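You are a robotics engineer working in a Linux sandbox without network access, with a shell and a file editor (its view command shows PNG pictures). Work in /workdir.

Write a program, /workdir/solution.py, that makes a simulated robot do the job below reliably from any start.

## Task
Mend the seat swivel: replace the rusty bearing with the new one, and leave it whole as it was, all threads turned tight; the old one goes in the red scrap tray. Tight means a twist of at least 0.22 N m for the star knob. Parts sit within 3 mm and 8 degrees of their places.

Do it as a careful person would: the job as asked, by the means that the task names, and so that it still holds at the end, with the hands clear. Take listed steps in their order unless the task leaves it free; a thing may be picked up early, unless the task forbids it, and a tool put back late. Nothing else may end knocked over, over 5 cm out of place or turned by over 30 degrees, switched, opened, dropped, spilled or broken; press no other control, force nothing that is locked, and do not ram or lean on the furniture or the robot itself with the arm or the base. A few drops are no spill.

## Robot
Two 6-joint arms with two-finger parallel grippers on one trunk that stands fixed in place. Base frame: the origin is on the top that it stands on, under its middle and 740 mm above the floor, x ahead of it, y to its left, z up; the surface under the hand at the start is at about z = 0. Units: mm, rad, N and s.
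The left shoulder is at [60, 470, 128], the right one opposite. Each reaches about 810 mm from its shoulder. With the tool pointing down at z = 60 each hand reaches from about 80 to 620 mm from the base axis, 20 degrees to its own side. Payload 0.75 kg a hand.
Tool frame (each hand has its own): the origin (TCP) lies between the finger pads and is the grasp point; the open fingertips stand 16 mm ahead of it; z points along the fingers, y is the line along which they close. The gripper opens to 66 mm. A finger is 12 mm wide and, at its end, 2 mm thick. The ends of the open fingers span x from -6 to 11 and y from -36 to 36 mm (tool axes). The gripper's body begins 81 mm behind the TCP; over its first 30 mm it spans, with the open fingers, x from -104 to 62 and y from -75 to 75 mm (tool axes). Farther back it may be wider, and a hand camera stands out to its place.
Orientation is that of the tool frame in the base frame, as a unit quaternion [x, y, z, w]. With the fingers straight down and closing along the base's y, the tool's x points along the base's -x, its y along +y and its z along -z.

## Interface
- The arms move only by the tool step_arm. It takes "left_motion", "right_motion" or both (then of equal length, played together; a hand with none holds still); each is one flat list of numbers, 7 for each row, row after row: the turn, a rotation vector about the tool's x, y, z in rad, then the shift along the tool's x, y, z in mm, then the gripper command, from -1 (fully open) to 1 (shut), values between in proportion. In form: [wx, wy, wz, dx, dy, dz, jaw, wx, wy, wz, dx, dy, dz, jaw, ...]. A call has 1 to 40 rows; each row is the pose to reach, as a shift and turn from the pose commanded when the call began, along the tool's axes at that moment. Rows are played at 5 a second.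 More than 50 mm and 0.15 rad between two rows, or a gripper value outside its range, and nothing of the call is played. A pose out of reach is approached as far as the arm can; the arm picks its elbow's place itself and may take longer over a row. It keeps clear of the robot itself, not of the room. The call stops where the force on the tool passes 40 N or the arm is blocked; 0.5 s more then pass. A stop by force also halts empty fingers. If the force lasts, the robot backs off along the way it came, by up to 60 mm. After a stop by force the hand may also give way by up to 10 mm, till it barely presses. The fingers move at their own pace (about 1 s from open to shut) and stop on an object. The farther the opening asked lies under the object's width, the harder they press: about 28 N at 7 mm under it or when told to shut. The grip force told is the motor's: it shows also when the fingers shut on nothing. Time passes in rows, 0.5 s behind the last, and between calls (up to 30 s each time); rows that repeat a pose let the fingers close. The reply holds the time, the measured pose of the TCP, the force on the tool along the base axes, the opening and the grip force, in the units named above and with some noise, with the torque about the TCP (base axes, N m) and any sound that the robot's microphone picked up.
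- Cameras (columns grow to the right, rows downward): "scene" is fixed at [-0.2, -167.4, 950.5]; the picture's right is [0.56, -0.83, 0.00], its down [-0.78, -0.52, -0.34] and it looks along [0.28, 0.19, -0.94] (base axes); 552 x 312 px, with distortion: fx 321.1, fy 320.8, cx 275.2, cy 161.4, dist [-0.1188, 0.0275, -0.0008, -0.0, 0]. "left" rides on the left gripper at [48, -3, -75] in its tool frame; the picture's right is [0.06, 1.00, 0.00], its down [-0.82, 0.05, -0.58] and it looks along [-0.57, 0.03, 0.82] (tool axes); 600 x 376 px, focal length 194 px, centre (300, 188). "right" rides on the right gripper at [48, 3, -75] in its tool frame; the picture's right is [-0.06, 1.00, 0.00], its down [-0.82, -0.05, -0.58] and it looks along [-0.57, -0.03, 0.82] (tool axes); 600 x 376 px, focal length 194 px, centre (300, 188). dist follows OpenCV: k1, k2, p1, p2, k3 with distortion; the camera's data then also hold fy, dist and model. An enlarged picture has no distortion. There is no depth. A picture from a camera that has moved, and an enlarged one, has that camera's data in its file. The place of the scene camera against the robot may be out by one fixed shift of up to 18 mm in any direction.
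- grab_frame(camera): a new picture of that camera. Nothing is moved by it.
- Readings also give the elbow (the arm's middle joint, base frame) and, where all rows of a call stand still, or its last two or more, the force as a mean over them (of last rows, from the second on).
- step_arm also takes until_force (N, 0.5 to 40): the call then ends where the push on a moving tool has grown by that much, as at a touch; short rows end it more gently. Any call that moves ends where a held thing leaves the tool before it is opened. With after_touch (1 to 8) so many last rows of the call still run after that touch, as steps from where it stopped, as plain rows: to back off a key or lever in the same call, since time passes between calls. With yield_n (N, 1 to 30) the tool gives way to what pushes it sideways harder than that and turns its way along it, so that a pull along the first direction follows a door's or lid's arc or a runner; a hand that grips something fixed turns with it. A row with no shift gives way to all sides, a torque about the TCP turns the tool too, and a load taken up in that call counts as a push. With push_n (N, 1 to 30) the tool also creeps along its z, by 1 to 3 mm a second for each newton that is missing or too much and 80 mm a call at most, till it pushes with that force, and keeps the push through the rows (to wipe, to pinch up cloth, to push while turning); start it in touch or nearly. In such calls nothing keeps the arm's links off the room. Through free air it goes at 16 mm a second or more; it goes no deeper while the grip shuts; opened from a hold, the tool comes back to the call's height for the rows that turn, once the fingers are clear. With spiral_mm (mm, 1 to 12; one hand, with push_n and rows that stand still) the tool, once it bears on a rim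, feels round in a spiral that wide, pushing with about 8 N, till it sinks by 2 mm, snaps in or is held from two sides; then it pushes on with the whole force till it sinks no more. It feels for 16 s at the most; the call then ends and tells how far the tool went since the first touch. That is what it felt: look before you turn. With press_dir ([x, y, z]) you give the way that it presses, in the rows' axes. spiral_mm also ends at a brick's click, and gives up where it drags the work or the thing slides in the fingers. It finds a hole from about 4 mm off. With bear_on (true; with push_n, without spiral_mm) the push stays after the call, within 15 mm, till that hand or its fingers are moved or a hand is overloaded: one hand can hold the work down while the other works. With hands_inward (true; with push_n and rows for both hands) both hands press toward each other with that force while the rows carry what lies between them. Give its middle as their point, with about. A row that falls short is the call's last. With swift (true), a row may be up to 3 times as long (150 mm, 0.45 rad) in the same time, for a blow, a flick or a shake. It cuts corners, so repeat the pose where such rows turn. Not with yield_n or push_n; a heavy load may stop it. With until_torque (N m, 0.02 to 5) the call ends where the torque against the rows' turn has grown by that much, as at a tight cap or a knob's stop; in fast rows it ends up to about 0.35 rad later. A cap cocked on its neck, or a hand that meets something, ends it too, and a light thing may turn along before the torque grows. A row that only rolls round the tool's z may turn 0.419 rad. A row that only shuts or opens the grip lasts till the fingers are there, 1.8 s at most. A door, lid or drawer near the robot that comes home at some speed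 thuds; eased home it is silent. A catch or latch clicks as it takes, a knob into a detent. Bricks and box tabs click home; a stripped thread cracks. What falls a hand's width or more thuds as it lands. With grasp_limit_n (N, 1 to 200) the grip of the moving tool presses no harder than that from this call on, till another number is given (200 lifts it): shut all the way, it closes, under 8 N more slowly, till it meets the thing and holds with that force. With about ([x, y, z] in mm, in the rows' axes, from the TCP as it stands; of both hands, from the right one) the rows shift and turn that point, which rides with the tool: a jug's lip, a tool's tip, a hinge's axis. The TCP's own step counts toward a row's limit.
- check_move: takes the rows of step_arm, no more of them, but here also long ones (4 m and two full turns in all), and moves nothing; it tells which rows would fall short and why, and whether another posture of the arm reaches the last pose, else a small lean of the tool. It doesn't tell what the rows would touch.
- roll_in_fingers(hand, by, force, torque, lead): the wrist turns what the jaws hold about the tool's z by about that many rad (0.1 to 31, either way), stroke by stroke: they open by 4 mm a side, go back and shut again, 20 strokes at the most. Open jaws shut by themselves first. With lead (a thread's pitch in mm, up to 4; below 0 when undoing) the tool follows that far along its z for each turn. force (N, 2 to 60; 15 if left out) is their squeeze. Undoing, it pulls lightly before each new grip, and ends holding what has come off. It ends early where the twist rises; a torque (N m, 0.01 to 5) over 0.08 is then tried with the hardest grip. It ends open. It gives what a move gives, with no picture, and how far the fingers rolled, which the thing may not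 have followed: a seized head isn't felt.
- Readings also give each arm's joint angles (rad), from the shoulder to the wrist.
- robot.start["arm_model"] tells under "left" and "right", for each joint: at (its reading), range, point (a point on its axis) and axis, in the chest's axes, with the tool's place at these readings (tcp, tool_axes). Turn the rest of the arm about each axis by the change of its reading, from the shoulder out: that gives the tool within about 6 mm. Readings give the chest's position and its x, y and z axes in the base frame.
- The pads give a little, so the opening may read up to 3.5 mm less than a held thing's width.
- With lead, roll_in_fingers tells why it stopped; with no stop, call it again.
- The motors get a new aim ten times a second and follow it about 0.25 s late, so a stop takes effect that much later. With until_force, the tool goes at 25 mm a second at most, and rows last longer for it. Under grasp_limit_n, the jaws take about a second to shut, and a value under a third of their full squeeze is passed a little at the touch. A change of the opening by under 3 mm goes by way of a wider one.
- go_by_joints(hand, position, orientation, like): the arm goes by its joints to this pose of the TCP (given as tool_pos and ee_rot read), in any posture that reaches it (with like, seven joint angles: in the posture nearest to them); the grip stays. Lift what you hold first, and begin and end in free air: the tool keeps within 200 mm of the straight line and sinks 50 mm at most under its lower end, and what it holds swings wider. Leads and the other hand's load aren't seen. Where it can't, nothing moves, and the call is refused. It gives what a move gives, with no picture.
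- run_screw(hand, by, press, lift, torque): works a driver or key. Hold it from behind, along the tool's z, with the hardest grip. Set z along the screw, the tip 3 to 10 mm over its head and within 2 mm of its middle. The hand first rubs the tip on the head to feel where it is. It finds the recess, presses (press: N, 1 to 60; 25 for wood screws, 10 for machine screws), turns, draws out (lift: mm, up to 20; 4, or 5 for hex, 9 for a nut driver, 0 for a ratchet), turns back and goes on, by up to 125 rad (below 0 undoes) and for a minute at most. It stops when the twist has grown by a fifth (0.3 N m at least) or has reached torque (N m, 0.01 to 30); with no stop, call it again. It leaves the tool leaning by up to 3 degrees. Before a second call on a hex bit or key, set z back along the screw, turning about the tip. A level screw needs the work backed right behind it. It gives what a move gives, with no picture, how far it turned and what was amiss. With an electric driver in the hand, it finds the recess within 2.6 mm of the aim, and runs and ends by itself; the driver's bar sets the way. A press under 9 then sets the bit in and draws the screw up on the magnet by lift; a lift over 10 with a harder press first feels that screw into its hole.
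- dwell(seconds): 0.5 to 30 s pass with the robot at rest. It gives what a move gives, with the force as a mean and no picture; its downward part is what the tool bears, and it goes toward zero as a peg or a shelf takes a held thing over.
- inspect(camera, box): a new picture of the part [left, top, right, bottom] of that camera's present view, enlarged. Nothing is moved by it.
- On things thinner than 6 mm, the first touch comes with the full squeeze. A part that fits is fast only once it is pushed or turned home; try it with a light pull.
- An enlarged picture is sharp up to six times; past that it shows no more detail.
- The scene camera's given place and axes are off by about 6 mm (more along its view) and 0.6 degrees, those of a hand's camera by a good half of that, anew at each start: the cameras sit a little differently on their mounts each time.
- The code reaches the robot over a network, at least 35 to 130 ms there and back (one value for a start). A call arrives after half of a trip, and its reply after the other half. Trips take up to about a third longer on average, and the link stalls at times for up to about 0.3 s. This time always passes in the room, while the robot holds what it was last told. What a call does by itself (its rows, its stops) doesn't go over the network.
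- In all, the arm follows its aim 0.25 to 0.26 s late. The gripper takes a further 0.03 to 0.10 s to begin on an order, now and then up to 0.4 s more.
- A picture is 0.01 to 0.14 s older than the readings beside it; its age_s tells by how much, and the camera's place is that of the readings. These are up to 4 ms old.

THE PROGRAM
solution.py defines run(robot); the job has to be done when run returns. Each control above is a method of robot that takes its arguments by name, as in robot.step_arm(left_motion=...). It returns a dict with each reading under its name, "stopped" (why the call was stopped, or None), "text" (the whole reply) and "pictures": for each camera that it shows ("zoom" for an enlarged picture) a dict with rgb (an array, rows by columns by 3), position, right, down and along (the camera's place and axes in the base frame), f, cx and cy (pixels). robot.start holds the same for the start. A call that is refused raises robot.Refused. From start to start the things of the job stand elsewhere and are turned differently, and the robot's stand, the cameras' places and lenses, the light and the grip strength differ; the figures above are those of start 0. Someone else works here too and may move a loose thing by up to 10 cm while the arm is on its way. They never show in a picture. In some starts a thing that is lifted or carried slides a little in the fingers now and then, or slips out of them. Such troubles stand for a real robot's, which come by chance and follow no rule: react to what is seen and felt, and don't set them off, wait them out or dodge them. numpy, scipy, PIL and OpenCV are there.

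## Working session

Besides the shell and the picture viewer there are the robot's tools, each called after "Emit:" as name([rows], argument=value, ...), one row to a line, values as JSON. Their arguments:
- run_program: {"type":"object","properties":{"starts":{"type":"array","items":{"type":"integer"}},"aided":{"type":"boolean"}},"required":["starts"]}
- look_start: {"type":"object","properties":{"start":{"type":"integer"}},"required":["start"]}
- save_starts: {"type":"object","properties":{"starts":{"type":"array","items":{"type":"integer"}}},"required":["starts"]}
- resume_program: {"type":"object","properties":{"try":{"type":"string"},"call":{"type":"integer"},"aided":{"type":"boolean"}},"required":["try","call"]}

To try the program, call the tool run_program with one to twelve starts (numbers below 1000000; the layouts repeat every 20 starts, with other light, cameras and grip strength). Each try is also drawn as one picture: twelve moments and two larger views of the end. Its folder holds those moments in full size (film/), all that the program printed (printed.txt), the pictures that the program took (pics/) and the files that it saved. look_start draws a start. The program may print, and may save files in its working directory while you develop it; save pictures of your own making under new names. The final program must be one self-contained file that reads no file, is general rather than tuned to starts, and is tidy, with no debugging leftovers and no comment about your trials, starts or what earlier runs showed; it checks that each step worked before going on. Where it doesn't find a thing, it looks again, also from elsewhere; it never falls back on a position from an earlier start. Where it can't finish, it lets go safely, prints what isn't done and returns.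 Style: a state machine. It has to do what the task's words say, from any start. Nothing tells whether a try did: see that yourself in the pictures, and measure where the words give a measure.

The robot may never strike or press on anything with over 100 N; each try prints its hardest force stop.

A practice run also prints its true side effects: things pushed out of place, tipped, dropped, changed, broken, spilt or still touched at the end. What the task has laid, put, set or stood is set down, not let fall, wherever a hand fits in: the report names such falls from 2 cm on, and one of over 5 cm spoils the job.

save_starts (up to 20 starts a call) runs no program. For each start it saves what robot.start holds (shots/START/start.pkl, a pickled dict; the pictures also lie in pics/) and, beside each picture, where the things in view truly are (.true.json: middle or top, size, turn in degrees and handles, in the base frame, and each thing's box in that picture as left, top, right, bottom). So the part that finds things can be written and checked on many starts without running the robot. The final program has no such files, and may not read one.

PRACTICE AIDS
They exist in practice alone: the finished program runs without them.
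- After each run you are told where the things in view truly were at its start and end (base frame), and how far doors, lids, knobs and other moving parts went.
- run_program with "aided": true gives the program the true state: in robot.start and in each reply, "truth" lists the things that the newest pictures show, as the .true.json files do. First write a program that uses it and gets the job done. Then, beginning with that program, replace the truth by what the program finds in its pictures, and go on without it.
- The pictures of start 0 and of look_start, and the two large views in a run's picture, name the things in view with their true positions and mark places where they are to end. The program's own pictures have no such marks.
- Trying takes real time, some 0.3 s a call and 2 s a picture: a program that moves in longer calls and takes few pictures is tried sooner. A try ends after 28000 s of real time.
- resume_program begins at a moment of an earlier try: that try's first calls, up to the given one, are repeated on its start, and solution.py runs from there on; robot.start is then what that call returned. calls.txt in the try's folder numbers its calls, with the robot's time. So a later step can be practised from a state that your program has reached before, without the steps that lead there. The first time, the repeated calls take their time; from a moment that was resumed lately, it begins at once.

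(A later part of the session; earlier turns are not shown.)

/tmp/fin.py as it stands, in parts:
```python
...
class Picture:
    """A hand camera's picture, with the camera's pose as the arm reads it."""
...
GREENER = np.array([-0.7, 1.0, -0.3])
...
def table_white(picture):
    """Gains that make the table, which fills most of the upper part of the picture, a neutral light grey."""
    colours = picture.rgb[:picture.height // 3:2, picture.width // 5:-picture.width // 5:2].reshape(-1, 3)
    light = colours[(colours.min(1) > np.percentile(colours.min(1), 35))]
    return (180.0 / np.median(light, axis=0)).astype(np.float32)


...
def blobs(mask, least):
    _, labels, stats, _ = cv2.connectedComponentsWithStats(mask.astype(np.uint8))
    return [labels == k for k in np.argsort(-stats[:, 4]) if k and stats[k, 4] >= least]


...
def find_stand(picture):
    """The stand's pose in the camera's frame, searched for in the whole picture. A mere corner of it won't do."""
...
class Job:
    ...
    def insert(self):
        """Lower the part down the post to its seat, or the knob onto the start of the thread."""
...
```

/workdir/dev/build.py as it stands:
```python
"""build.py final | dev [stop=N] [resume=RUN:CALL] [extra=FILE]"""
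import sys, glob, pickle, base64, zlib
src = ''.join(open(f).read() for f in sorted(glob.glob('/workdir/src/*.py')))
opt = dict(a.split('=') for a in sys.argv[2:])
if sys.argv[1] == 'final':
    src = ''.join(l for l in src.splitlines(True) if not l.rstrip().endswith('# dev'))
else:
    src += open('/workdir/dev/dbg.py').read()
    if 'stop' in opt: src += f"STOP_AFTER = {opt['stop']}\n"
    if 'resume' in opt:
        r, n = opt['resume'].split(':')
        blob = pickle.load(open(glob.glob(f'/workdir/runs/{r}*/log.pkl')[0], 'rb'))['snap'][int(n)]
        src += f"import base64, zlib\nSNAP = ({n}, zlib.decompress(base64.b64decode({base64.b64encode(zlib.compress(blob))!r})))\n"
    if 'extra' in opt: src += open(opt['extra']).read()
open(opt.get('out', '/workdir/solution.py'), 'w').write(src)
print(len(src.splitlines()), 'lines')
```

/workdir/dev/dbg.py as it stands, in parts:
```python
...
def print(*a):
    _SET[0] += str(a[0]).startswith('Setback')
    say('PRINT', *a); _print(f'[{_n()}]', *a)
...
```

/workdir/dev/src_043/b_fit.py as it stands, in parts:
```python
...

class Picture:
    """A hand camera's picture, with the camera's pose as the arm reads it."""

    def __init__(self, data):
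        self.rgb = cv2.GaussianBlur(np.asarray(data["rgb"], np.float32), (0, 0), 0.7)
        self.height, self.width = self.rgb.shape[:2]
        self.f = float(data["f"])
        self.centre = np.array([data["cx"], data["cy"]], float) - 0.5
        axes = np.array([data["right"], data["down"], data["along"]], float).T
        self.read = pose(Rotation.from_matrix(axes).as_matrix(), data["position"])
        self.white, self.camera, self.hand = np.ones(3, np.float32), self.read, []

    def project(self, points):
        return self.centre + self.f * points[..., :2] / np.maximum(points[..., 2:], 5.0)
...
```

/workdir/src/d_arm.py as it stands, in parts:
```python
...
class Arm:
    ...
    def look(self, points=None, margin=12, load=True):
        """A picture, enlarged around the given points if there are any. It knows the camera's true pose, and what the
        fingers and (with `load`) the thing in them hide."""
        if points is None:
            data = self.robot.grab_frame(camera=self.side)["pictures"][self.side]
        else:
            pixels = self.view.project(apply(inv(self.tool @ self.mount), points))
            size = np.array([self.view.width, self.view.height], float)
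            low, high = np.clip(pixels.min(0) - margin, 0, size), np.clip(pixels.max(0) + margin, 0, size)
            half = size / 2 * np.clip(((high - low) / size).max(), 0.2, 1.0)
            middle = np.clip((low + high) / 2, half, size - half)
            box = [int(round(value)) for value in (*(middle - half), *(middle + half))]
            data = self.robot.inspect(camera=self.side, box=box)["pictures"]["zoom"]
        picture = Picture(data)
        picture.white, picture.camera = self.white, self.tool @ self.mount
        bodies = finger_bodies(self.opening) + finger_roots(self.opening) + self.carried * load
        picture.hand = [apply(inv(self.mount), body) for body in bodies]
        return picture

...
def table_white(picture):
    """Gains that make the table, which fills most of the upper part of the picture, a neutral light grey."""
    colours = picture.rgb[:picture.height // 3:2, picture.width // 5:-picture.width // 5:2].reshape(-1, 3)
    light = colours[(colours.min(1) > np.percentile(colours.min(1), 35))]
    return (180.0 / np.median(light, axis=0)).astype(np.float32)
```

Emit:
run_program(starts=[160,161,162,163,164,165,166,167,168,169])

```text
start 160: the program ran to its end; ended at 756 s after 537 calls; force stops 0; side effects: none; picture: runs/044_start160/film.png
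truly, at the start (base frame, mm): new bearing middle [274.0, 179.0, 8.0], turned -180.0 degrees; seat spider middle [349.0, -11.0, 86.0], turned -90.0 degrees; brass collar middle [349.0, -11.0, 105.0], turned -90.0 degrees; star knob middle [349.0, -12.0, 121.0], turned -90.0 degrees; rusty bearing middle [349.0, -11.0, 64.0], turned -90.0 degrees; scrap top [315.0, -278.0, 4.0], turned -117.0 degrees; swivel stand middle [349.0, -11.0, 60.0], turned -90.0 degrees; red scrap tray middle [315.0, -278.0, 15.0], turned -117.0 degrees; leaflet middle [645.0, -19.0, 133.0], turned -88.0 degrees
truly, at the end (base frame, mm): new bearing middle [349.0, -11.0, 64.0], turned 177.0 degrees; seat spider middle [348.0, -11.0, 86.0], turned -90.0 degrees; brass collar middle [349.0, -10.0, 105.0], turned -99.0 degrees; star knob middle [350.0, -10.0, 121.0], turned 18.0 degrees; rusty bearing middle [314.0, -282.0, 12.0], turned -141.0 degrees; scrap top [316.0, -278.0, 4.0], turned -117.0 degrees; red scrap tray middle [316.0, -278.0, 15.0], turned -117.0 degrees; yellow duster middle [278.0, 478.0, 25.0], its own corners [[383.0, 517.0, 5.0], [330.0, 433.0, 29.0], [223.0, 416.0, 39.0], [223.0, 545.0, 61.0]], 21% lying open; cloth tub middle [389.0, 474.0, 40.0], turned -90.0 degrees; green cloth middle [478.0, 483.0, 34.0], its own corners [[509.0, 480.0, 5.0], [454.0, 398.0, 7.0], [545.0, 405.0, 53.0], [494.0, 580.0, 62.0]], 26% lying open; orange t-shirt middle [407.0, -629.0, 44.0], its own corners (two of the hem, then the upper outer ends) [[414.0, -723.0, 3.0], [388.0, -618.0, 2.0], [533.0, -709.0, 12.0], [347.0, -697.0, 1.0]], the middle of its top edge [438.0, -519.0, 4.0], 12% lying open; swivel stand middle [349.0, -11.0, 60.0], turned -90.0 degrees
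The swivel is mended.

start 161: the program ran to its end; ended at 744 s after 526 calls; force stops 0; side effects: none; picture: runs/044_start161/film.png
truly, at the start (base frame, mm): new bearing middle [434.0, 145.0, 8.0], turned -83.0 degrees; seat spider middle [349.0, -11.0, 86.0], turned -90.0 degrees; brass collar middle [349.0, -11.0, 105.0], turned -90.0 degrees; star knob middle [349.0, -12.0, 121.0], turned -90.0 degrees; rusty bearing middle [349.0, -11.0, 64.0], turned -90.0 degrees; scrap top [368.0, -249.0, 4.0], turned -93.0 degrees; swivel stand middle [349.0, -11.0, 60.0], turned -90.0 degrees; red scrap tray middle [368.0, -249.0, 15.0], turned -93.0 degrees; leaflet middle [639.0, 7.0, 133.0], turned -89.0 degrees
truly, at the end (base frame, mm): new bearing middle [349.0, -12.0, 64.0], turned -105.0 degrees; seat spider middle [349.0, -10.0, 86.0], turned -90.0 degrees; brass collar middle [350.0, -10.0, 105.0], turned -101.0 degrees; star knob middle [350.0, -11.0, 121.0], turned 16.0 degrees; rusty bearing middle [371.0, -250.0, 12.0], turned -113.0 degrees; scrap top [368.0, -249.0, 4.0], turned -93.0 degrees; yellow duster middle [278.0, 478.0, 25.0], its own corners [[383.0, 517.0, 5.0], [331.0, 433.0, 29.0], [223.0, 416.0, 39.0], [223.0, 545.0, 61.0]], 21% lying open; red scrap tray middle [368.0, -249.0, 15.0], turned -93.0 degrees; cloth tub middle [389.0, 474.0, 40.0], turned -90.0 degrees; green cloth middle [478.0, 483.0, 34.0], its own corners [[509.0, 479.0, 5.0], [455.0, 398.0, 7.0], [545.0, 405.0, 53.0], [495.0, 580.0, 62.0]], 26% lying open; orange t-shirt middle [406.0, -629.0, 44.0], its own corners (two of the hem, then the upper outer ends) [[414.0, -723.0, 3.0], [388.0, -619.0, 2.0], [533.0, -710.0, 12.0], [347.0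, -697.0, 1.0]], the middle of its top edge [438.0, -519.0, 4.0], 12% lying open; swivel stand middle [349.0, -11.0, 60.0], turned -90.0 degrees
The swivel is mended.

start 162: the program ran to its end; ended at 820 s after 551 calls; force stops 0; side effects: none; picture: runs/044_start162/film.png
truly, at the start (base frame, mm): new bearing middle [216.0, 119.0, 8.0], turned 134.0 degrees; seat spider middle [349.0, -11.0, 86.0], turned -90.0 degrees; brass collar middle [349.0, -11.0, 105.0], turned -90.0 degrees; star knob middle [349.0, -12.0, 121.0], turned -90.0 degrees; rusty bearing middle [349.0, -11.0, 64.0], turned -90.0 degrees; scrap top [334.0, -232.0, 4.0], turned -107.0 degrees; red scrap tray middle [334.0, -232.0, 15.0], turned -107.0 degrees; swivel stand middle [349.0, -11.0, 60.0], turned -90.0 degrees; leaflet middle [616.0, 7.0, 133.0], turned -89.0 degrees
truly, at the end (base frame, mm): new bearing middle [349.0, -12.0, 64.0], turned 140.0 degrees; seat spider middle [349.0, -10.0, 86.0], turned -90.0 degrees; brass collar middle [349.0, -12.0, 105.0], turned -78.0 degrees; star knob middle [350.0, -11.0, 121.0], turned 23.0 degrees; rusty bearing middle [338.0, -236.0, 12.0], turned -135.0 degrees; scrap top [334.0, -232.0, 4.0], turned -107.0 degrees; red scrap tray middle [334.0, -232.0, 15.0], turned -107.0 degrees; yellow duster middle [278.0, 478.0, 25.0], its own corners [[383.0, 517.0, 5.0], [331.0, 433.0, 29.0], [223.0, 416.0, 39.0], [223.0, 545.0, 61.0]], 21% lying open; cloth tub middle [389.0, 474.0, 40.0], turned -90.0 degrees; green cloth middle [478.0, 483.0, 34.0], its own corners [[509.0, 479.0, 5.0], [455.0, 398.0, 7.0], [545.0, 405.0, 53.0], [495.0, 580.0, 62.0]], 26% lying open; orange t-shirt middle [406.0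, -629.0, 44.0], its own corners (two of the hem, then the upper outer ends) [[414.0, -723.0, 3.0], [388.0, -619.0, 2.0], [533.0, -710.0, 12.0], [347.0, -697.0, 1.0]], the middle of its top edge [438.0, -519.0, 4.0], 12% lying open; swivel stand middle [349.0, -11.0, 60.0], turned -90.0 degrees; yoke jig middle [657.0, -411.0, 59.0], turned -90.0 degrees
Setback: the stand is not to be seen
The swivel is mended.

start 163: the program ran to its end; ended at 740 s after 514 calls; force stops 0; side effects: none; picture: runs/044_start163/film.png
truly, at the start (base frame, mm): new bearing middle [429.0, 223.0, 8.0], turned -4.0 degrees; seat spider middle [349.0, -11.0, 86.0], turned -90.0 degrees; brass collar middle [349.0, -11.0, 105.0], turned -90.0 degrees; star knob middle [349.0, -12.0, 121.0], turned -90.0 degrees; rusty bearing middle [349.0, -11.0, 64.0], turned -90.0 degrees; scrap top [316.0, -256.0, 4.0], turned -65.0 degrees; swivel stand middle [349.0, -11.0, 60.0], turned -90.0 degrees; red scrap tray middle [316.0, -256.0, 15.0], turned -65.0 degrees; leaflet middle [631.0, 23.0, 133.0], turned -88.0 degrees
truly, at the end (base frame, mm): new bearing middle [349.0, -12.0, 64.0], turned -29.0 degrees; seat spider middle [349.0, -11.0, 86.0], turned -90.0 degrees; brass collar middle [350.0, -10.0, 105.0], turned -99.0 degrees; star knob middle [350.0, -10.0, 121.0], turned 22.0 degrees; rusty bearing middle [318.0, -253.0, 12.0], turned -107.0 degrees; scrap top [316.0, -256.0, 4.0], turned -65.0 degrees; red scrap tray middle [316.0, -256.0, 15.0], turned -65.0 degrees; yellow duster middle [278.0, 478.0, 25.0], its own corners [[383.0, 517.0, 5.0], [330.0, 433.0, 29.0], [223.0, 416.0, 39.0], [223.0, 545.0, 61.0]], 21% lying open; cloth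 tub middle [389.0, 474.0, 40.0], turned -90.0 degrees; orange t-shirt middle [407.0, -629.0, 44.0], its own corners (two of the hem, then the upper outer ends) [[414.0, -723.0, 3.0], [388.0, -618.0, 2.0], [533.0, -709.0, 12.0], [347.0, -697.0, 1.0]], the middle of its top edge [438.0, -519.0, 4.0], 12% lying open; swivel stand middle [349.0, -11.0, 60.0], turned -90.0 degrees; yoke jig middle [657.0, -411.0, 59.0], turned -90.0 degrees
The swivel is mended.

start 164: the program ran to its end; ended at 803 s after 587 calls; force stops 0; side effects: none; picture: runs/044_start164/film.png
truly, at the start (base frame, mm): new bearing middle [225.0, 12.0, 8.0], turned 80.0 degrees; seat spider middle [349.0, -11.0, 86.0], turned -90.0 degrees; brass collar middle [349.0, -11.0, 105.0], turned -90.0 degrees; star knob middle [349.0, -12.0, 121.0], turned -90.0 degrees; rusty bearing middle [349.0, -11.0, 64.0], turned -90.0 degrees; scrap top [388.0, -241.0, 4.0], turned -64.0 degrees; swivel stand middle [349.0, -11.0, 60.0], turned -90.0 degrees; red scrap tray middle [388.0, -241.0, 15.0], turned -64.0 degrees; leaflet middle [628.0, -34.0, 133.0], turned -91.0 degrees
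truly, at the end (base frame, mm): new bearing middle [349.0, -10.0, 64.0], turned 69.0 degrees; seat spider middle [350.0, -11.0, 86.0], turned -90.0 degrees; brass collar middle [349.0, -12.0, 105.0], turned -105.0 degrees; star knob middle [350.0, -11.0, 121.0], turned 4.0 degrees; rusty bearing middle [390.0, -238.0, 12.0], turned -113.0 degrees; scrap top [388.0, -241.0, 4.0], turned -64.0 degrees; yellow duster middle [278.0, 478.0, 25.0], its own corners [[383.0, 517.0, 5.0], [330.0, 433.0, 29.0], [223.0, 416.0, 39.0], [223.0, 545.0, 61.0]], 21% lying open; red scrap tray middle [388.0, -241.0, 15.0], turned -64.0 degrees; cloth tub middle [389.0, 474.0, 40.0], turned -90.0 degrees; green cloth middle [478.0, 483.0, 34.0], its own corners [[509.0, 480.0, 5.0], [454.0, 398.0, 7.0], [545.0, 405.0, 53.0], [494.0, 580.0, 62.0]], 26% lying open; swivel stand middle [349.0, -11.0, 60.0], turned -90.0 degrees; orange t-shirt middle [407.0, -629.0, 44.0], its own corners (two of the hem, then the upper outer ends) [[414.0, -723.0, 3.0], [388.0, -618.0, 2.0], [533.0, -709.0, 12.0], [347.0, -697.0, 1.0]], the middle of its top edge [438.0, -519.0, 4.0], 12% lying open
Setback: the new bearing is no longer in the fingers
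The swivel is mended.

start 165: the program ran to its end; ended at 787 s after 564 calls; force stops 0; side effects: none; picture: runs/044_start165/film.png
truly, at the start (base frame, mm): new bearing middle [384.0, 144.0, 8.0], turned 165.0 degrees; seat spider middle [349.0, -11.0, 86.0], turned -90.0 degrees; brass collar middle [349.0, -11.0, 105.0], turned -90.0 degrees; star knob middle [349.0, -12.0, 121.0], turned -90.0 degrees; rusty bearing middle [349.0, -11.0, 64.0], turned -90.0 degrees; scrap top [325.0, -257.0, 4.0], turned -110.0 degrees; swivel stand middle [349.0, -11.0, 60.0], turned -90.0 degrees; red scrap tray middle [325.0, -257.0, 15.0], turned -110.0 degrees; leaflet middle [633.0, 6.0, 133.0], turned -87.0 degrees
truly, at the end (base frame, mm): new bearing middle [350.0, -12.0, 64.0], turned 151.0 degrees; seat spider middle [350.0, -11.0, 86.0], turned -90.0 degrees; brass collar middle [350.0, -11.0, 105.0], turned -103.0 degrees; star knob middle [351.0, -11.0, 121.0], turned 18.0 degrees; rusty bearing middle [328.0, -257.0, 12.0], turned -168.0 degrees; scrap top [326.0, -257.0, 4.0], turned -110.0 degrees; red scrap tray middle [326.0, -257.0, 15.0], turned -110.0 degrees; yellow duster middle [278.0, 478.0, 25.0], its own corners [[383.0, 517.0, 5.0], [330.0, 433.0, 29.0], [223.0, 416.0, 39.0], [223.0, 545.0, 61.0]], 21% lying open; cloth tub middle [389.0, 474.0, 40.0], turned -90.0 degrees; green cloth middle [478.0, 483.0, 34.0], its own corners [[509.0, 480.0, 5.0], [454.0, 398.0, 7.0], [545.0, 405.0, 53.0], [494.0, 580.0, 62.0]], 26% lying open; orange t-shirt middle [407.0, -629.0, 44.0], its own corners (two of the hem, then the upper outer ends) [[414.0, -723.0, 3.0], [388.0, -618.0, 2.0], [533.0, -709.0, 12.0],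 [347.0, -697.0, 1.0]], the middle of its top edge [438.0, -519.0, 4.0], 12% lying open; swivel stand middle [350.0, -12.0, 60.0], turned -91.0 degrees
Setback: stopped in row 8 (right hand): the held thing left the tool; the commanded pose is now the measured one
The swivel is mended.

start 166: the program ran to its end; ended at 744 s after 515 calls; force stops 0; side effects: none; picture: runs/044_start166/film.png
truly, at the start (base frame, mm): new bearing middle [363.0, 293.0, 8.0], turned -117.0 degrees; seat spider middle [349.0, -11.0, 86.0], turned -90.0 degrees; brass collar middle [349.0, -11.0, 105.0], turned -90.0 degrees; star knob middle [349.0, -12.0, 121.0], turned -90.0 degrees; rusty bearing middle [349.0, -11.0, 64.0], turned -90.0 degrees; scrap top [330.0, -266.0, 4.0], turned -102.0 degrees; swivel stand middle [349.0, -11.0, 60.0], turned -90.0 degrees; red scrap tray middle [330.0, -266.0, 15.0], turned -102.0 degrees; leaflet middle [617.0, -23.0, 133.0], turned -87.0 degrees; yellow duster middle [278.0, 478.0, 25.0], its own corners [[383.0, 517.0, 5.0], [331.0, 433.0, 29.0], [223.0, 416.0, 39.0], [223.0, 545.0, 61.0]], 21% lying open; cloth tub middle [389.0, 474.0, 40.0], turned -90.0 degrees; green cloth middle [478.0, 483.0, 34.0], its own corners [[509.0, 479.0, 5.0], [455.0, 398.0, 7.0], [545.0, 405.0, 53.0], [495.0, 580.0, 62.0]], 26% lying open
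truly, at the end (base frame, mm): new bearing middle [349.0, -12.0, 64.0], turned 130.0 degrees; seat spider middle [349.0, -10.0, 86.0], turned -90.0 degrees; brass collar middle [349.0, -11.0, 105.0], turned -100.0 degrees; star knob middle [350.0, -10.0, 121.0], turned 21.0 degrees; rusty bearing middle [331.0, -262.0, 12.0], turned -168.0 degrees; scrap top [331.0, -266.0, 4.0], turned -102.0 degrees; red scrap tray middle [331.0, -266.0, 15.0], turned -102.0 degrees; yellow duster middle [278.0, 478.0, 25.0], its own corners [[383.0, 517.0, 5.0], [331.0, 433.0, 29.0], [223.0, 416.0, 39.0], [223.0, 545.0, 61.0]], 21% lying open; cloth tub middle [389.0, 474.0, 40.0], turned -90.0 degrees; green cloth middle [478.0, 483.0, 34.0], its own corners [[509.0, 479.0, 5.0], [455.0, 398.0, 7.0], [545.0, 405.0, 53.0], [495.0, 580.0, 62.0]], 26% lying open; swivel stand middle [349.0, -11.0, 60.0], turned -90.0 degrees; orange t-shirt middle [406.0, -629.0, 44.0], its own corners (two of the hem, then the upper outer ends) [[414.0, -723.0, 3.0], [388.0, -619.0, 2.0], [533.0, -710.0, 12.0], [347.0, -697.0, 1.0]], the middle of its top edge [438.0, -519.0, 4.0], 12% lying open
The swivel is mended.

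start 167: the program ran to its end; ended at 707 s after 520 calls; force stops 0; side effects: none; picture: runs/044_start167/film.png
truly, at the start (base frame, mm): new bearing middle [356.0, 173.0, 8.0], turned -56.0 degrees; seat spider middle [349.0, -11.0, 86.0], turned -90.0 degrees; brass collar middle [349.0, -11.0, 105.0], turned -90.0 degrees; star knob middle [349.0, -12.0, 121.0], turned -90.0 degrees; rusty bearing middle [349.0, -11.0, 64.0], turned -90.0 degrees; scrap top [384.0, -261.0, 4.0], turned -60.0 degrees; swivel stand middle [349.0, -11.0, 60.0], turned -90.0 degrees; red scrap tray middle [384.0, -261.0, 15.0], turned -60.0 degrees; leaflet middle [619.0, -30.0, 133.0], turned -85.0 degrees
truly, at the end (base frame, mm): new bearing middle [349.0, -11.0, 64.0], turned -72.0 degrees; seat spider middle [350.0, -11.0, 86.0], turned -90.0 degrees; brass collar middle [349.0, -10.0, 105.0], turned 101.0 degrees; star knob middle [350.0, -10.0, 121.0], turned 19.0 degrees; rusty bearing middle [382.0, -253.0, 12.0], turned -109.0 degrees; scrap top [384.0, -261.0, 4.0], turned -60.0 degrees; yellow duster middle [278.0, 478.0, 25.0], its own corners [[383.0, 517.0, 5.0], [330.0, 433.0, 29.0], [223.0, 416.0, 39.0], [223.0, 545.0, 61.0]], 21% lying open; red scrap tray middle [384.0, -261.0, 15.0], turned -60.0 degrees; cloth tub middle [389.0, 474.0, 40.0], turned -90.0 degrees; green cloth middle [478.0, 483.0, 34.0], its own corners [[509.0, 480.0, 5.0], [454.0, 398.0, 7.0], [545.0, 405.0, 53.0], [494.0, 580.0, 62.0]], 26% lying open; orange t-shirt middle [407.0, -629.0, 44.0], its own corners (two of the hem, then the upper outer ends) [[414.0, -723.0, 3.0], [388.0, -618.0, 2.0], [533.0, -709.0, 12.0], [347.0, -697.0, 1.0]], the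 middle of its top edge [438.0, -519.0, 4.0], 12% lying open; swivel stand middle [349.0, -11.0, 60.0], turned -90.0 degrees
Setback: stopped in row 9 (right hand): the held thing left the tool; the commanded pose is now the measured one
The swivel is mended.

start 168: the program ran to its end; ended at 702 s after 503 calls; force stops 0; side effects: none; picture: runs/044_start168/film.png
truly, at the start (base frame, mm): new bearing middle [385.0, 182.0, 8.0], turned -11.0 degrees; seat spider middle [349.0, 39.0, 86.0], turned -90.0 degrees; brass collar middle [349.0, 39.0, 105.0], turned -90.0 degrees; star knob middle [349.0, 38.0, 121.0], turned -90.0 degrees; rusty bearing middle [349.0, 39.0, 64.0], turned -90.0 degrees; scrap top [318.0, -246.0, 4.0], turned -62.0 degrees; swivel stand middle [349.0, 39.0, 60.0], turned -90.0 degrees; red scrap tray middle [318.0, -246.0, 15.0], turned -62.0 degrees; leaflet middle [629.0, 13.0, 133.0], turned -91.0 degrees
truly, at the end (base frame, mm): new bearing middle [350.0, 39.0, 64.0], turned -26.0 degrees; seat spider middle [350.0, 39.0, 86.0], turned -89.0 degrees; brass collar middle [350.0, 39.0, 105.0], turned -78.0 degrees; star knob middle [350.0, 41.0, 121.0], turned 60.0 degrees; rusty bearing middle [321.0, -245.0, 12.0], turned -107.0 degrees; scrap top [315.0, -245.0, 4.0], turned -61.0 degrees; red scrap tray middle [315.0, -245.0, 15.0], turned -61.0 degrees; yellow duster middle [278.0, 528.0, 25.0], its own corners [[383.0, 567.0, 5.0], [331.0, 483.0, 29.0], [223.0, 466.0, 39.0], [223.0, 595.0, 61.0]], 21% lying open; cloth tub middle [389.0, 524.0, 40.0], turned -90.0 degrees; orange t-shirt middle [406.0, -579.0, 44.0], its own corners (two of the hem, then the upper outer ends) [[414.0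, -673.0, 3.0], [388.0, -569.0, 2.0], [533.0, -660.0, 12.0], [347.0, -647.0, 1.0]], the middle of its top edge [438.0, -469.0, 4.0], 12% lying open; swivel stand middle [349.0, 40.0, 60.0], turned -90.0 degrees; green cloth middle [478.0, 533.0, 34.0], its own corners [[509.0, 529.0, 5.0], [455.0, 448.0, 7.0], [545.0, 455.0, 53.0], [495.0, 630.0, 62.0]], 26% lying open; yoke jig middle [657.0, -361.0, 59.0], turned -90.0 degrees
The swivel is mended.

start 169: the program ran to its end; ended at 785 s after 529 calls; force stops 0; side effects: none; picture: runs/044_start169/film.png
truly, at the start (base frame, mm): new bearing middle [239.0, 138.0, 8.0], turned -140.0 degrees; seat spider middle [349.0, -11.0, 86.0], turned -90.0 degrees; brass collar middle [349.0, -11.0, 105.0], turned -90.0 degrees; star knob middle [349.0, -12.0, 121.0], turned -90.0 degrees; rusty bearing middle [349.0, -11.0, 64.0], turned -90.0 degrees; scrap top [318.0, -282.0, 4.0], turned -109.0 degrees; swivel stand middle [349.0, -11.0, 60.0], turned -90.0 degrees; red scrap tray middle [318.0, -282.0, 15.0], turned -109.0 degrees; leaflet middle [624.0, 12.0, 133.0], turned -92.0 degrees
truly, at the end (base frame, mm): new bearing middle [349.0, -12.0, 64.0], turned -129.0 degrees; seat spider middle [350.0, -11.0, 86.0], turned -90.0 degrees; brass collar middle [349.0, -10.0, 105.0], turned -98.0 degrees; star knob middle [350.0, -11.0, 121.0], turned 20.0 degrees; rusty bearing middle [313.0, -280.0, 12.0], turned -162.0 degrees; scrap top [318.0, -282.0, 4.0], turned -109.0 degrees; red scrap tray middle [318.0, -282.0, 15.0], turned -109.0 degrees; yellow duster middle [278.0, 478.0, 25.0], its own corners [[383.0, 517.0, 5.0], [331.0, 433.0, 29.0], [223.0, 416.0, 39.0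], [223.0, 545.0, 61.0]], 21% lying open; cloth tub middle [389.0, 474.0, 40.0], turned -90.0 degrees; green cloth middle [478.0, 483.0, 34.0], its own corners [[509.0, 479.0, 5.0], [455.0, 398.0, 7.0], [545.0, 405.0, 53.0], [495.0, 580.0, 62.0]], 26% lying open; swivel stand middle [349.0, -11.0, 60.0], turned -90.0 degrees; orange t-shirt middle [406.0, -629.0, 44.0], its own corners (two of the hem, then the upper outer ends) [[414.0, -723.0, 3.0], [388.0, -619.0, 2.0], [533.0, -710.0, 12.0], [347.0, -697.0, 1.0]], the middle of its top edge [438.0, -519.0, 4.0], 12% lying open; yoke jig middle [657.0, -411.0, 59.0], turned -90.0 degrees
Setback: stopped in row 8 (left hand): the held thing left the tool; the commanded pose is now the measured one
The swivel is mended.
```

```bash
cd /workdir; head -50 runs/044_start162/calls.txt | tr '\n' ';'; echo; ls runs/044_start162/pics | grep png | head -30 | tr '\n' ' '; cat dev/mont.py; python - <<'E'
import cv2, glob, numpy as np
ims=[]
for d in sorted(glob.glob('/workdir/runs/044_*')):
    f=sorted(glob.glob(d+'/film/*.png'))[-1]; im=cv2.imread(f); h,w=im.shape[:2]
    im=cv2.resize(im[int(h*.3):int(h*.98), int(w*.35):int(w*.8)], (330,282), interpolation=cv2.INTER_CUBIC); cv2.putText(im,d[-3:],(4,20),0,.6,(0,255,255),2); ims.append(im)
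cv2.imwrite('/workdir/v/ends044.png', np.vstack([np.hstack(ims[:5]),np.hstack(ims[5:])]))
E
```

```text
1 2.6 s step_arm;2 2.7 s inspect;3 2.9 s grab_frame;4 4.2 s step_arm;5 4.2 s inspect;6 4.5 s grab_frame;7 7.3 s step_arm;8 7.4 s inspect;9 7.6 s grab_frame;10 11.3 s step_arm;11 11.4 s inspect;12 11.6 s grab_frame;13 14.1 s step_arm;14 14.2 s inspect;15 14.4 s grab_frame;16 17.8 s step_arm;17 17.9 s inspect;18 18.1 s grab_frame;19 20.8 s step_arm;20 21.8 s step_arm;21 24.4 s step_arm;22 25.4 s step_arm;23 25.5 s inspect;24 28.9 s step_arm;25 29.9 s step_arm;26 32.9 s step_arm;27 34.0 s step_arm;28 34.1 s inspect;29 34.4 s inspect;30 36.5 s inspect;31 36.7 s grab_frame;32 38.1 s grab_frame;33 42.4 s step_arm;34 43.4 s step_arm;35 45.6 s step_arm;36 46.6 s step_arm;37 46.8 s grab_frame;38 48.2 s inspect;39 48.5 s grab_frame;40 48.7 s inspect;41 51.0 s step_arm;42 52.0 s step_arm;43 56.6 s step_arm;44 58.2 s step_arm;45 59.5 s step_arm;46 59.6 s inspect;47 59.9 s inspect;48 62.9 s step_arm;49 63.0 s inspect;50 63.3 s inspect;
000_left.png 000_right.png 000_scene.png 002_zoom.png 003_left.png 005_zoom.png 006_left.png 009_zoom.png 010_left.png 012_zoom.png 013_left.png 016_zoom.png 017_left.png 019_zoom.png 020_right.png 026_zoom.png 033_zoom.png 034_zoom.png 035_zoom.png 036_left.png 037_right.png 043_left.png 044_zoom.png 046_left.png 047_zoom.png 054_zoom.png 055_zoom.png 058_zoom.png 059_zoom.png 076_zoom.png import sys, numpy as np
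from PIL import Image, ImageDraw
out=sys.argv[1]; cols=int(sys.argv[2]); fs=sys.argv[3:]
ims=[]
for f in fs:
    im=Image.open(f).convert('RGB'); d=ImageDraw.Draw(im); d.text((4,4),'/'.join(f.split('/')[-3:]).replace('pics/',''),fill=(255,255,0)); ims.append(im)
w=max(i.width for i in ims); h=max(i.height for i in ims); rows=-(-len(ims)//cols)
M=Image.new('RGB',(w*cols,h*rows))
for k,i in enumerate(ims): M.paste(i,((k%cols)*w,(k//cols)*h))
M.save(out)
```

View /workdir/v/ends044.png

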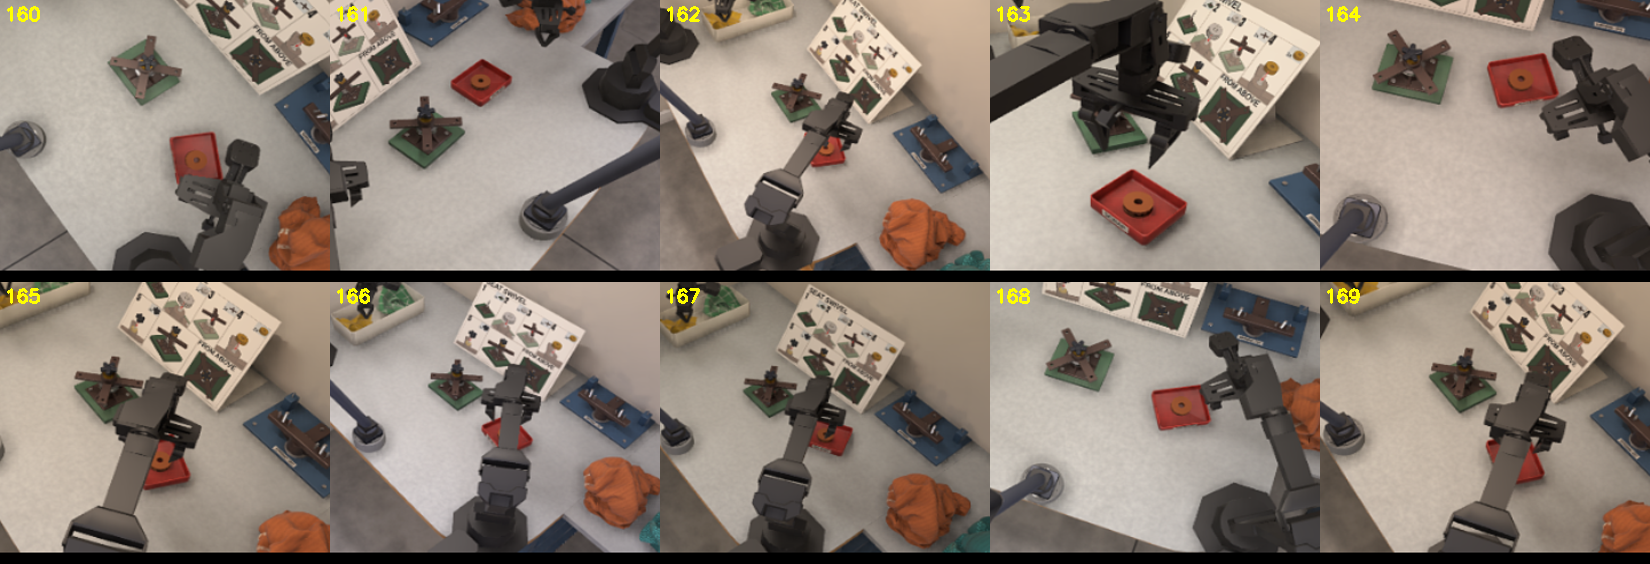

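```bash
cd /workdir; P=runs/044_start162/pics; python dev/mont.py v/s162.png 3 $P/003_left.png $P/006_left.png $P/010_left.png $P/013_left.png $P/017_left.png $P/020_right.png; cat $P/003_left.json | head -c 700
```

```text
{"position": [220.3, 235.5, 363.2], "right": [0.7821, 0.6231, -0.0034], "down": [0.5109, -0.6382, 0.5759], "along": [0.3566, -0.4522, -0.8175], "f": 194.4, "cx": 300.0, "cy": 188.0, "age_s": 0.048}
```

View /workdir/v/s162.png

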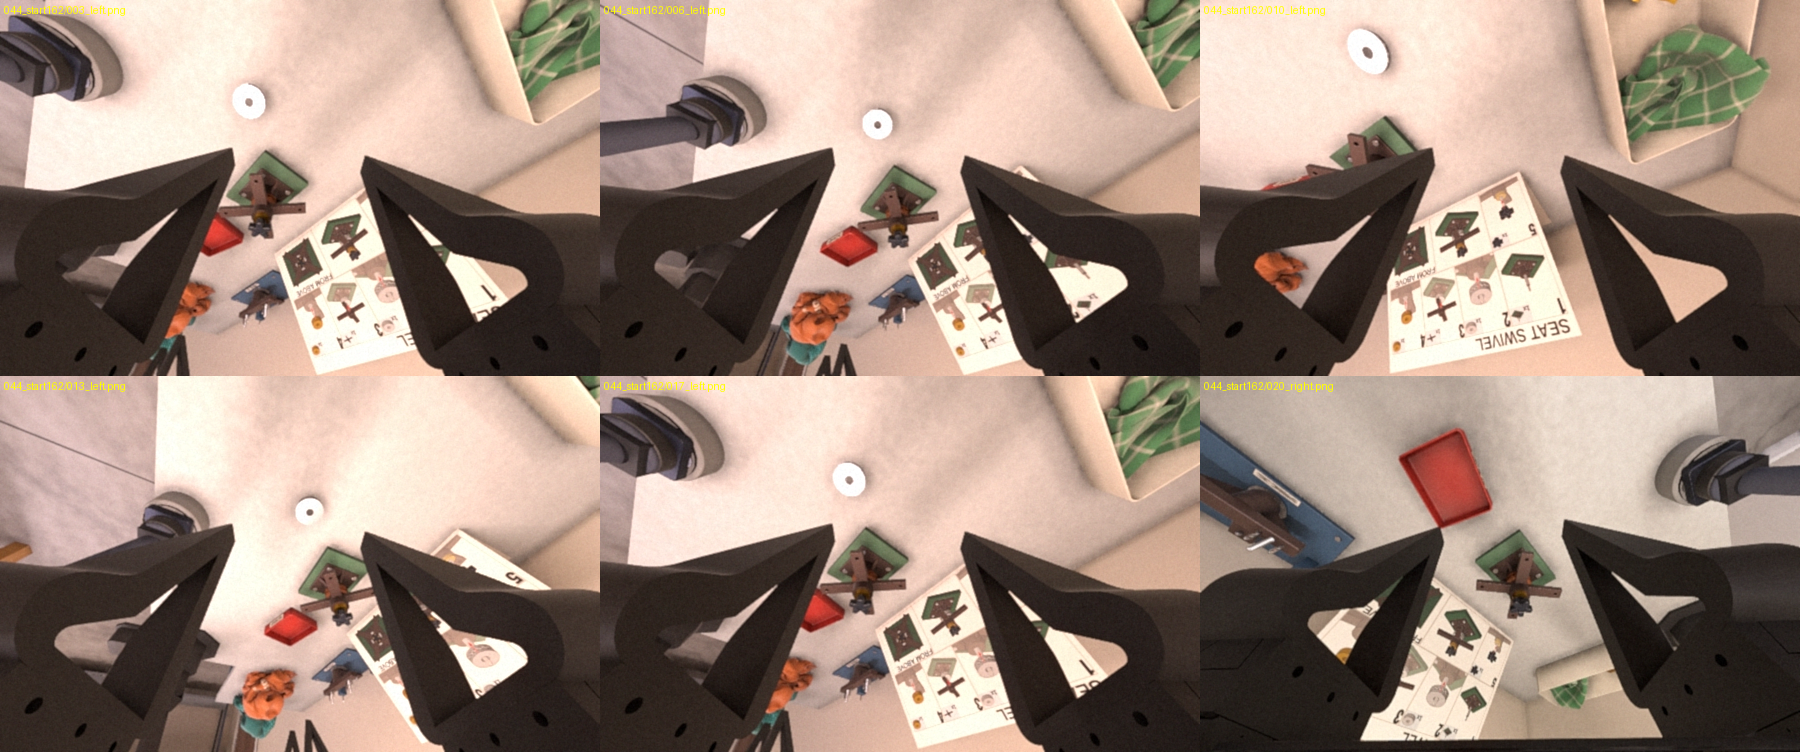

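```bash
cd /workdir; cp solution.py /tmp/fin.py; cat > /tmp/t162.py <<'E'
import sys, json; sys.path.insert(0,'/tmp')
from fin import *
from PIL import Image
np.set_printoptions(precision=2, suppress=True, linewidth=200)
def load(p):
    d=json.load(open(p+'.json')); d['rgb']=np.array(Image.open(p+'.png').convert('RGB')); return Picture(d)
P='/workdir/runs/044_start162/pics/'
p0=load(P+'000_left'); white=table_white(p0); print('white',white, 180/white)
outs=[]
for n in ('003','006','013','017'):
    p=load(P+n+'_left'); p.white=white
    g=cv2.GaussianBlur((p.rgb*white)@GREENER.astype(np.float32),(0,0),1)
    fit=find_stand(p); print(n, 'own white',180/table_white(p), fit.found, fit.sought, 'green px',(g>9).sum(), [r.sum() for r in blobs(cv2.morphologyEx((g>9).astype(np.uint8),cv2.MORPH_CLOSE,np.ones((25,25),np.uint8)),200)[:7]])
    outs.append(np.hstack([np.clip(p.rgb*white,0,255), np.dstack([np.clip(128+8*g,0,255),np.clip(128+8*g,0,255),(g>9)*255])]))
Image.fromarray(np.vstack([np.hstack([p0.rgb,p0.rgb*0])]+outs[:2]).astype(np.uint8)).save('/workdir/v/g162.png')
E
python /tmp/t162.py
```

```text
white [0.73 0.85 0.92] [246.01 211.32 196.06]
003 own white [253.64 233.11 217.16] 0 0 green px 47055 [np.int64(29645), np.int64(15288), np.int64(7888), np.int64(2231)]
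006 own white [252.39 217.89 201.11] 0 0 green px 20779 [np.int64(8957), np.int64(6468), np.int64(6288), np.int64(5120), np.int64(2727), np.int64(902), np.int64(707)]
013 own white [254.33 236.6  218.46] 0 0 green px 40011 [np.int64(38185), np.int64(2531), np.int64(2522), np.int64(2108), np.int64(1446), np.int64(610)]
017 own white [252.45 222.01 206.65] 124 143 green px 27981 [np.int64(15973), np.int64(14118), np.int64(7686), np.int64(2067), np.int64(1560), np.int64(225)]
```

View /workdir/v/g162.png

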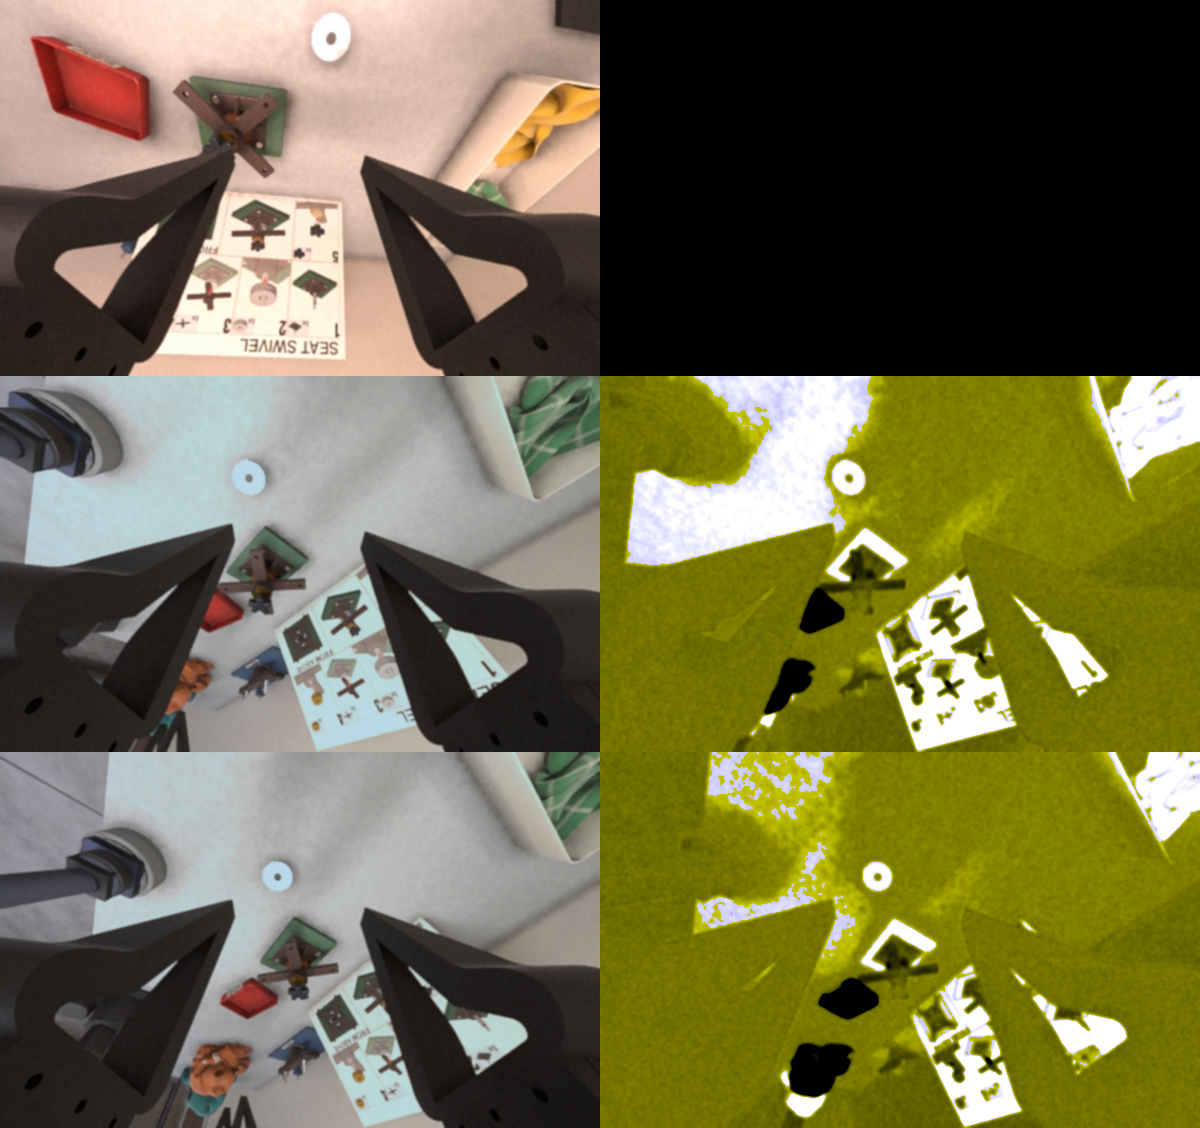

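```bash
cd /workdir; grep -n "white" src/*.py | cut -c1-190; cat dev/replay.py; cat > /tmp/clip.py <<'E'
import sys, json, glob; sys.path.insert(0,'/tmp')
from fin import *
from PIL import Image
np.set_printoptions(precision=2, suppress=True, linewidth=200)
seen=set(); rows=[]
for f in sorted(glob.glob('/workdir/runs/*/pics/000_[lr]*.png')+glob.glob('/workdir/shots/*/pics/000_[lr]*.png')):
    key=(f.split('/')[3].split('start')[-1], f[-8:])
    if key in seen: continue
    seen.add(key)
    rgb=np.array(Image.open(f).convert('RGB')).astype(float); h,w=rgb.shape[:2]
    c=rgb[:h//3:2,w//5:-w//5:2].reshape(-1,3); light=c[c.min(1)>np.percentile(c.min(1),35)]
    rows.append(((c.max(1)>248).mean(), np.median(light,0), f))
rows.sort(key=lambda r:-r[1].max()); print(len(rows))
for r in rows[:14]+rows[-4:]: print(round(r[0],2), r[1], r[2])
print(np.percentile([r[1].max() for r in rows],[0,10,25,50,75,90,100]))
t=np.array([np.log(r[1][:2]/r[1][1:]) for r in rows]); print(t.min(0),t.max(0),t.std(0))
E
python /tmp/clip.py
```

```text
src/b_fit.py:15:        self.white, self.camera, self.hand = np.ones(3, np.float32), self.read, []
src/b_fit.py:96:        colour = sum(picture.sample(line + k * across) for k in (-1, 0, 1)) / 3 * picture.white
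src/b_fit.py:196:    soft = cv2.GaussianBlur(picture.rgb, (0, 0), blur / 2) * picture.white
src/d_arm.py:162:        self.white = table_white(self.view)
src/d_arm.py:347:        picture.white, picture.camera = self.white, self.tool @ self.mount
src/d_arm.py:376:def table_white(picture):
src/e_see.py:23:    green = cv2.GaussianBlur((picture.rgb * picture.white) @ GREENER.astype(np.float32), (0, 0), 1) > 9
src/e_see.py:49:    return picture.sample(pixels) * picture.white, seen
src/e_see.py:99:    colour = np.median(picture.rgb[shown], axis=0) * picture.white if shown.any() else np.ones(3)  # dev
src/e_see.py:101:    coloured = thing.has_colour(picture.rgb[shown] * picture.white).sum() > 0.3 * shown.sum()
src/e_see.py:124:    return other.has_colour(picture.sample(pixels[None])[0] * picture.white)[seen].sum() > 0.7 * max(seen.sum(), 24)
"""replay.py RUN [CALL]: run the current sources against a recorded try."""
import sys, glob, pickle, os, shutil
src = ''.join(open(f).read() for f in sorted(glob.glob('/workdir/src/*.py'))) + open('/workdir/dev/dbg.py').read()
open('/tmp/replay_src.py', 'w').write(src)
exec(compile(src, '/tmp/replay_src.py', 'exec'))
past = pickle.load(open(glob.glob(f'/workdir/runs/{sys.argv[1]}*/log.pkl')[0], 'rb'))
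_OUT[0] = '/workdir/v/replay'; shutil.rmtree(_OUT[0], True); os.makedirs(_OUT[0])
run(None, past, int(sys.argv[2]) if len(sys.argv) > 2 else None)
276
0.59 [255. 250. 239.] /workdir/runs/044_start161/pics/000_right.png
0.41 [253. 236. 213.] /workdir/shots/1014/pics/000_left.png
0.33 [249. 239. 225.] /workdir/shots/1017/pics/000_left.png
0.3 [246. 211. 196.] /workdir/runs/044_start162/pics/000_left.png
0.17 [241. 233. 226.] /workdir/runs/024_start53/pics/000_right.png
0.24 [241. 207. 184.] /workdir/runs/029_start94/pics/000_left.png
0.15 [240. 223. 206.] /workdir/runs/024_start47/pics/000_left.png
0.13 [239. 221. 214.] /workdir/runs/044_start166/pics/000_right.png
0.2 [238. 222. 205.] /workdir/runs/027_start73/pics/000_right.png
0.04 [236. 213. 195.] /workdir/runs/027_start71/pics/000_left.png
0.03 [235. 222. 207.] /workdir/runs/016_start25/pics/000_left.png
0.01 [234. 230. 226.] /workdir/runs/016_start37/pics/000_left.png
0.0 [232. 210. 191.] /workdir/runs/025_start57/pics/000_left.png
0.17 [232. 215. 198.] /workdir/runs/044_start163/pics/000_left.png
0.0 [144. 133. 122.] /workdir/runs/012_start21/pics/000_left.png
0.0 [142. 138. 136.] /workdir/runs/044_start161/pics/000_left.png
0.0 [139. 132. 124.] /workdir/shots/1019/pics/000_right.png
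0.0 [113. 107. 101.] /workdir/runs/043_start140/pics/000_left.png
[113.   165.   180.75 192.   208.   223.5  255.  ]
[-0.03 -0.02] [0.19 0.14] [0.03 0.03]
```

```bash
cd /workdir; python - <<'E'
import sys; sys.path.insert(0,'dev'); from ed import *
sub(B,'''class Picture:
    """A hand camera's picture, with the camera's pose as the arm reads it."""

    def __init__(self, data):
        self.rgb = cv2.GaussianBlur(np.asarray(data["rgb"], np.float32), (0, 0), 0.7)
''','''CLIPPED = 246


class Picture:
    """A hand camera's picture, with the camera's pose as the arm reads it.

    The gains `white` balance its colours. An overexposed channel counts as the brightest, lest glare take on a tint.
    """

    def __init__(self, data, white=1.0):
        raw = np.asarray(data["rgb"], np.float32)
        rgb = raw * white
        self.rgb = cv2.GaussianBlur(np.where(raw > CLIPPED, rgb.max(2, keepdims=True), rgb), (0, 0), 0.7)
''')
sub(B,"self.white, self.camera, self.hand = np.ones(3, np.float32), self.read, []","self.camera, self.hand = self.read, []")
sub(B," / 3 * picture.white"," / 3")
sub(B,"blur / 2) * picture.white","blur / 2)")
sub(D,"        picture = Picture(data)\n        picture.white, picture.camera = self.white, self.tool @ self.mount\n","        picture = Picture(data, self.white)\n        picture.camera = self.tool @ self.mount\n")
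sub(D,"""    light = colours[(colours.min(1) > np.percentile(colours.min(1), 35))]
""","""    colours = colours[colours.max(1) <= max(CLIPPED, np.percentile(colours.max(1), 10))]
    light = colours[colours.min(1) >= np.percentile(colours.min(1), 40)]
""")
sub(E,"(picture.rgb * picture.white) @","picture.rgb @")
sub(E," * picture.white","",0)
E
grep -n "white" src/*.py | cut -c1-170; python dev/build.py final out=/tmp/new.py; awk 'length>120' /tmp/new.py; cat > /tmp/tfind.py <<'E'
import sys, json, glob, importlib; sys.path.insert(0,'/tmp')
import numpy as np
from PIL import Image
M=importlib.import_module(sys.argv[1])
def data(p):
    d=json.load(open(p[:-4]+'.json')); d['rgb']=np.array(Image.open(p).convert('RGB')); return d
for run in sys.argv[2:]:
  for side in ('left','right'):
    fs=sorted(glob.glob(f'/workdir/runs/{run}/pics/0[0-2]?_{side}.png'))
    white=M.table_white(M.Picture(data(fs[0]))); out=[]
    for f in fs[1:6]:
        if int(f.split('/')[-1][:3])>(21 if '162' in run else 8): continue
        if sys.argv[1]=='new': p=M.Picture(data(f),white)
        else: p=M.Picture(data(f)); p.white=white
        fit=M.find_stand(p); out.append(f'{fit.found}/{fit.sought}')
    print(run,side,np.round(180/white),out)
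E
R="044_start162 044_start161 024_start53 029_start94 024_start47 044_start166 027_start73 044_start163 043_start140"; python /tmp/tfind.py fin $R > /tmp/a.txt & python /tmp/tfind.py new $R > /tmp/b.txt; wait; paste /tmp/a.txt <(cut -d' ' -f3- /tmp/b.txt)
```

```text
src/b_fit.py:11:    The gains `white` balance its colours. An overexposed channel counts as the brightest, lest glare take on a tint.
src/b_fit.py:14:    def __init__(self, data, white=1.0):
src/b_fit.py:16:        rgb = raw * white
src/d_arm.py:162:        self.white = table_white(self.view)
src/d_arm.py:346:        picture = Picture(data, self.white)
src/d_arm.py:376:def table_white(picture):
1818 lines
044_start162 left [246. 211. 196.] ['0/0', '0/0', '0/0', '0/0', '124/143']	[225. 193. 177.] ['124/144', '122/133', '0/0', '123/135', '125/143']
044_start162 right [197. 180. 167.] ['126/147']	[199. 182. 169.] ['126/147']
044_start161 left [141. 138. 135.] ['124/143']	[143. 139. 137.] ['124/143']
044_start161 right [255. 250. 239.] ['127/150']	[220. 206. 195.] ['125/149']
024_start53 left [189. 179. 168.] ['139/187', '140/187']	[191. 181. 170.] ['139/187', '141/188']
024_start53 right [241. 232. 226.] ['115/140']	[226. 219. 213.] ['116/141']
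029_start94 left [240. 206. 184.] ['117/141']	[223. 192. 170.] ['119/141']
029_start94 right [204. 183. 166.] ['129/148']	[207. 185. 168.] ['129/147']
024_start47 left [240. 223. 206.] ['133/180', '134/181', '132/180']	[229. 213. 196.] ['133/180', '134/181', '132/180']
024_start47 right [195. 183. 168.] ['150/194']	[197. 186. 170.] ['149/194']
044_start166 left [188. 179. 182.] ['110/143']	[190. 181. 184.] ['110/142']
044_start166 right [238. 220. 214.] ['127/145']	[230. 213. 207.] ['127/145']
027_start73 left [211. 192. 174.] ['126/155']	[212. 193. 176.] ['126/155']
027_start73 right [238. 221. 205.] ['124/140']	[220. 204. 189.] ['118/141']
044_start163 left [231. 214. 198.] ['122/145']	[220. 203. 187.] ['123/145']
044_start163 right [231. 224. 211.] ['129/146']	[223. 217. 205.] ['129/146']
043_start140 left [113. 107. 100.] ['128/147']	[114. 108. 102.] ['128/147']
043_start140 right [158. 159. 158.] ['128/148']	[160. 161. 160.] ['128/148']
```

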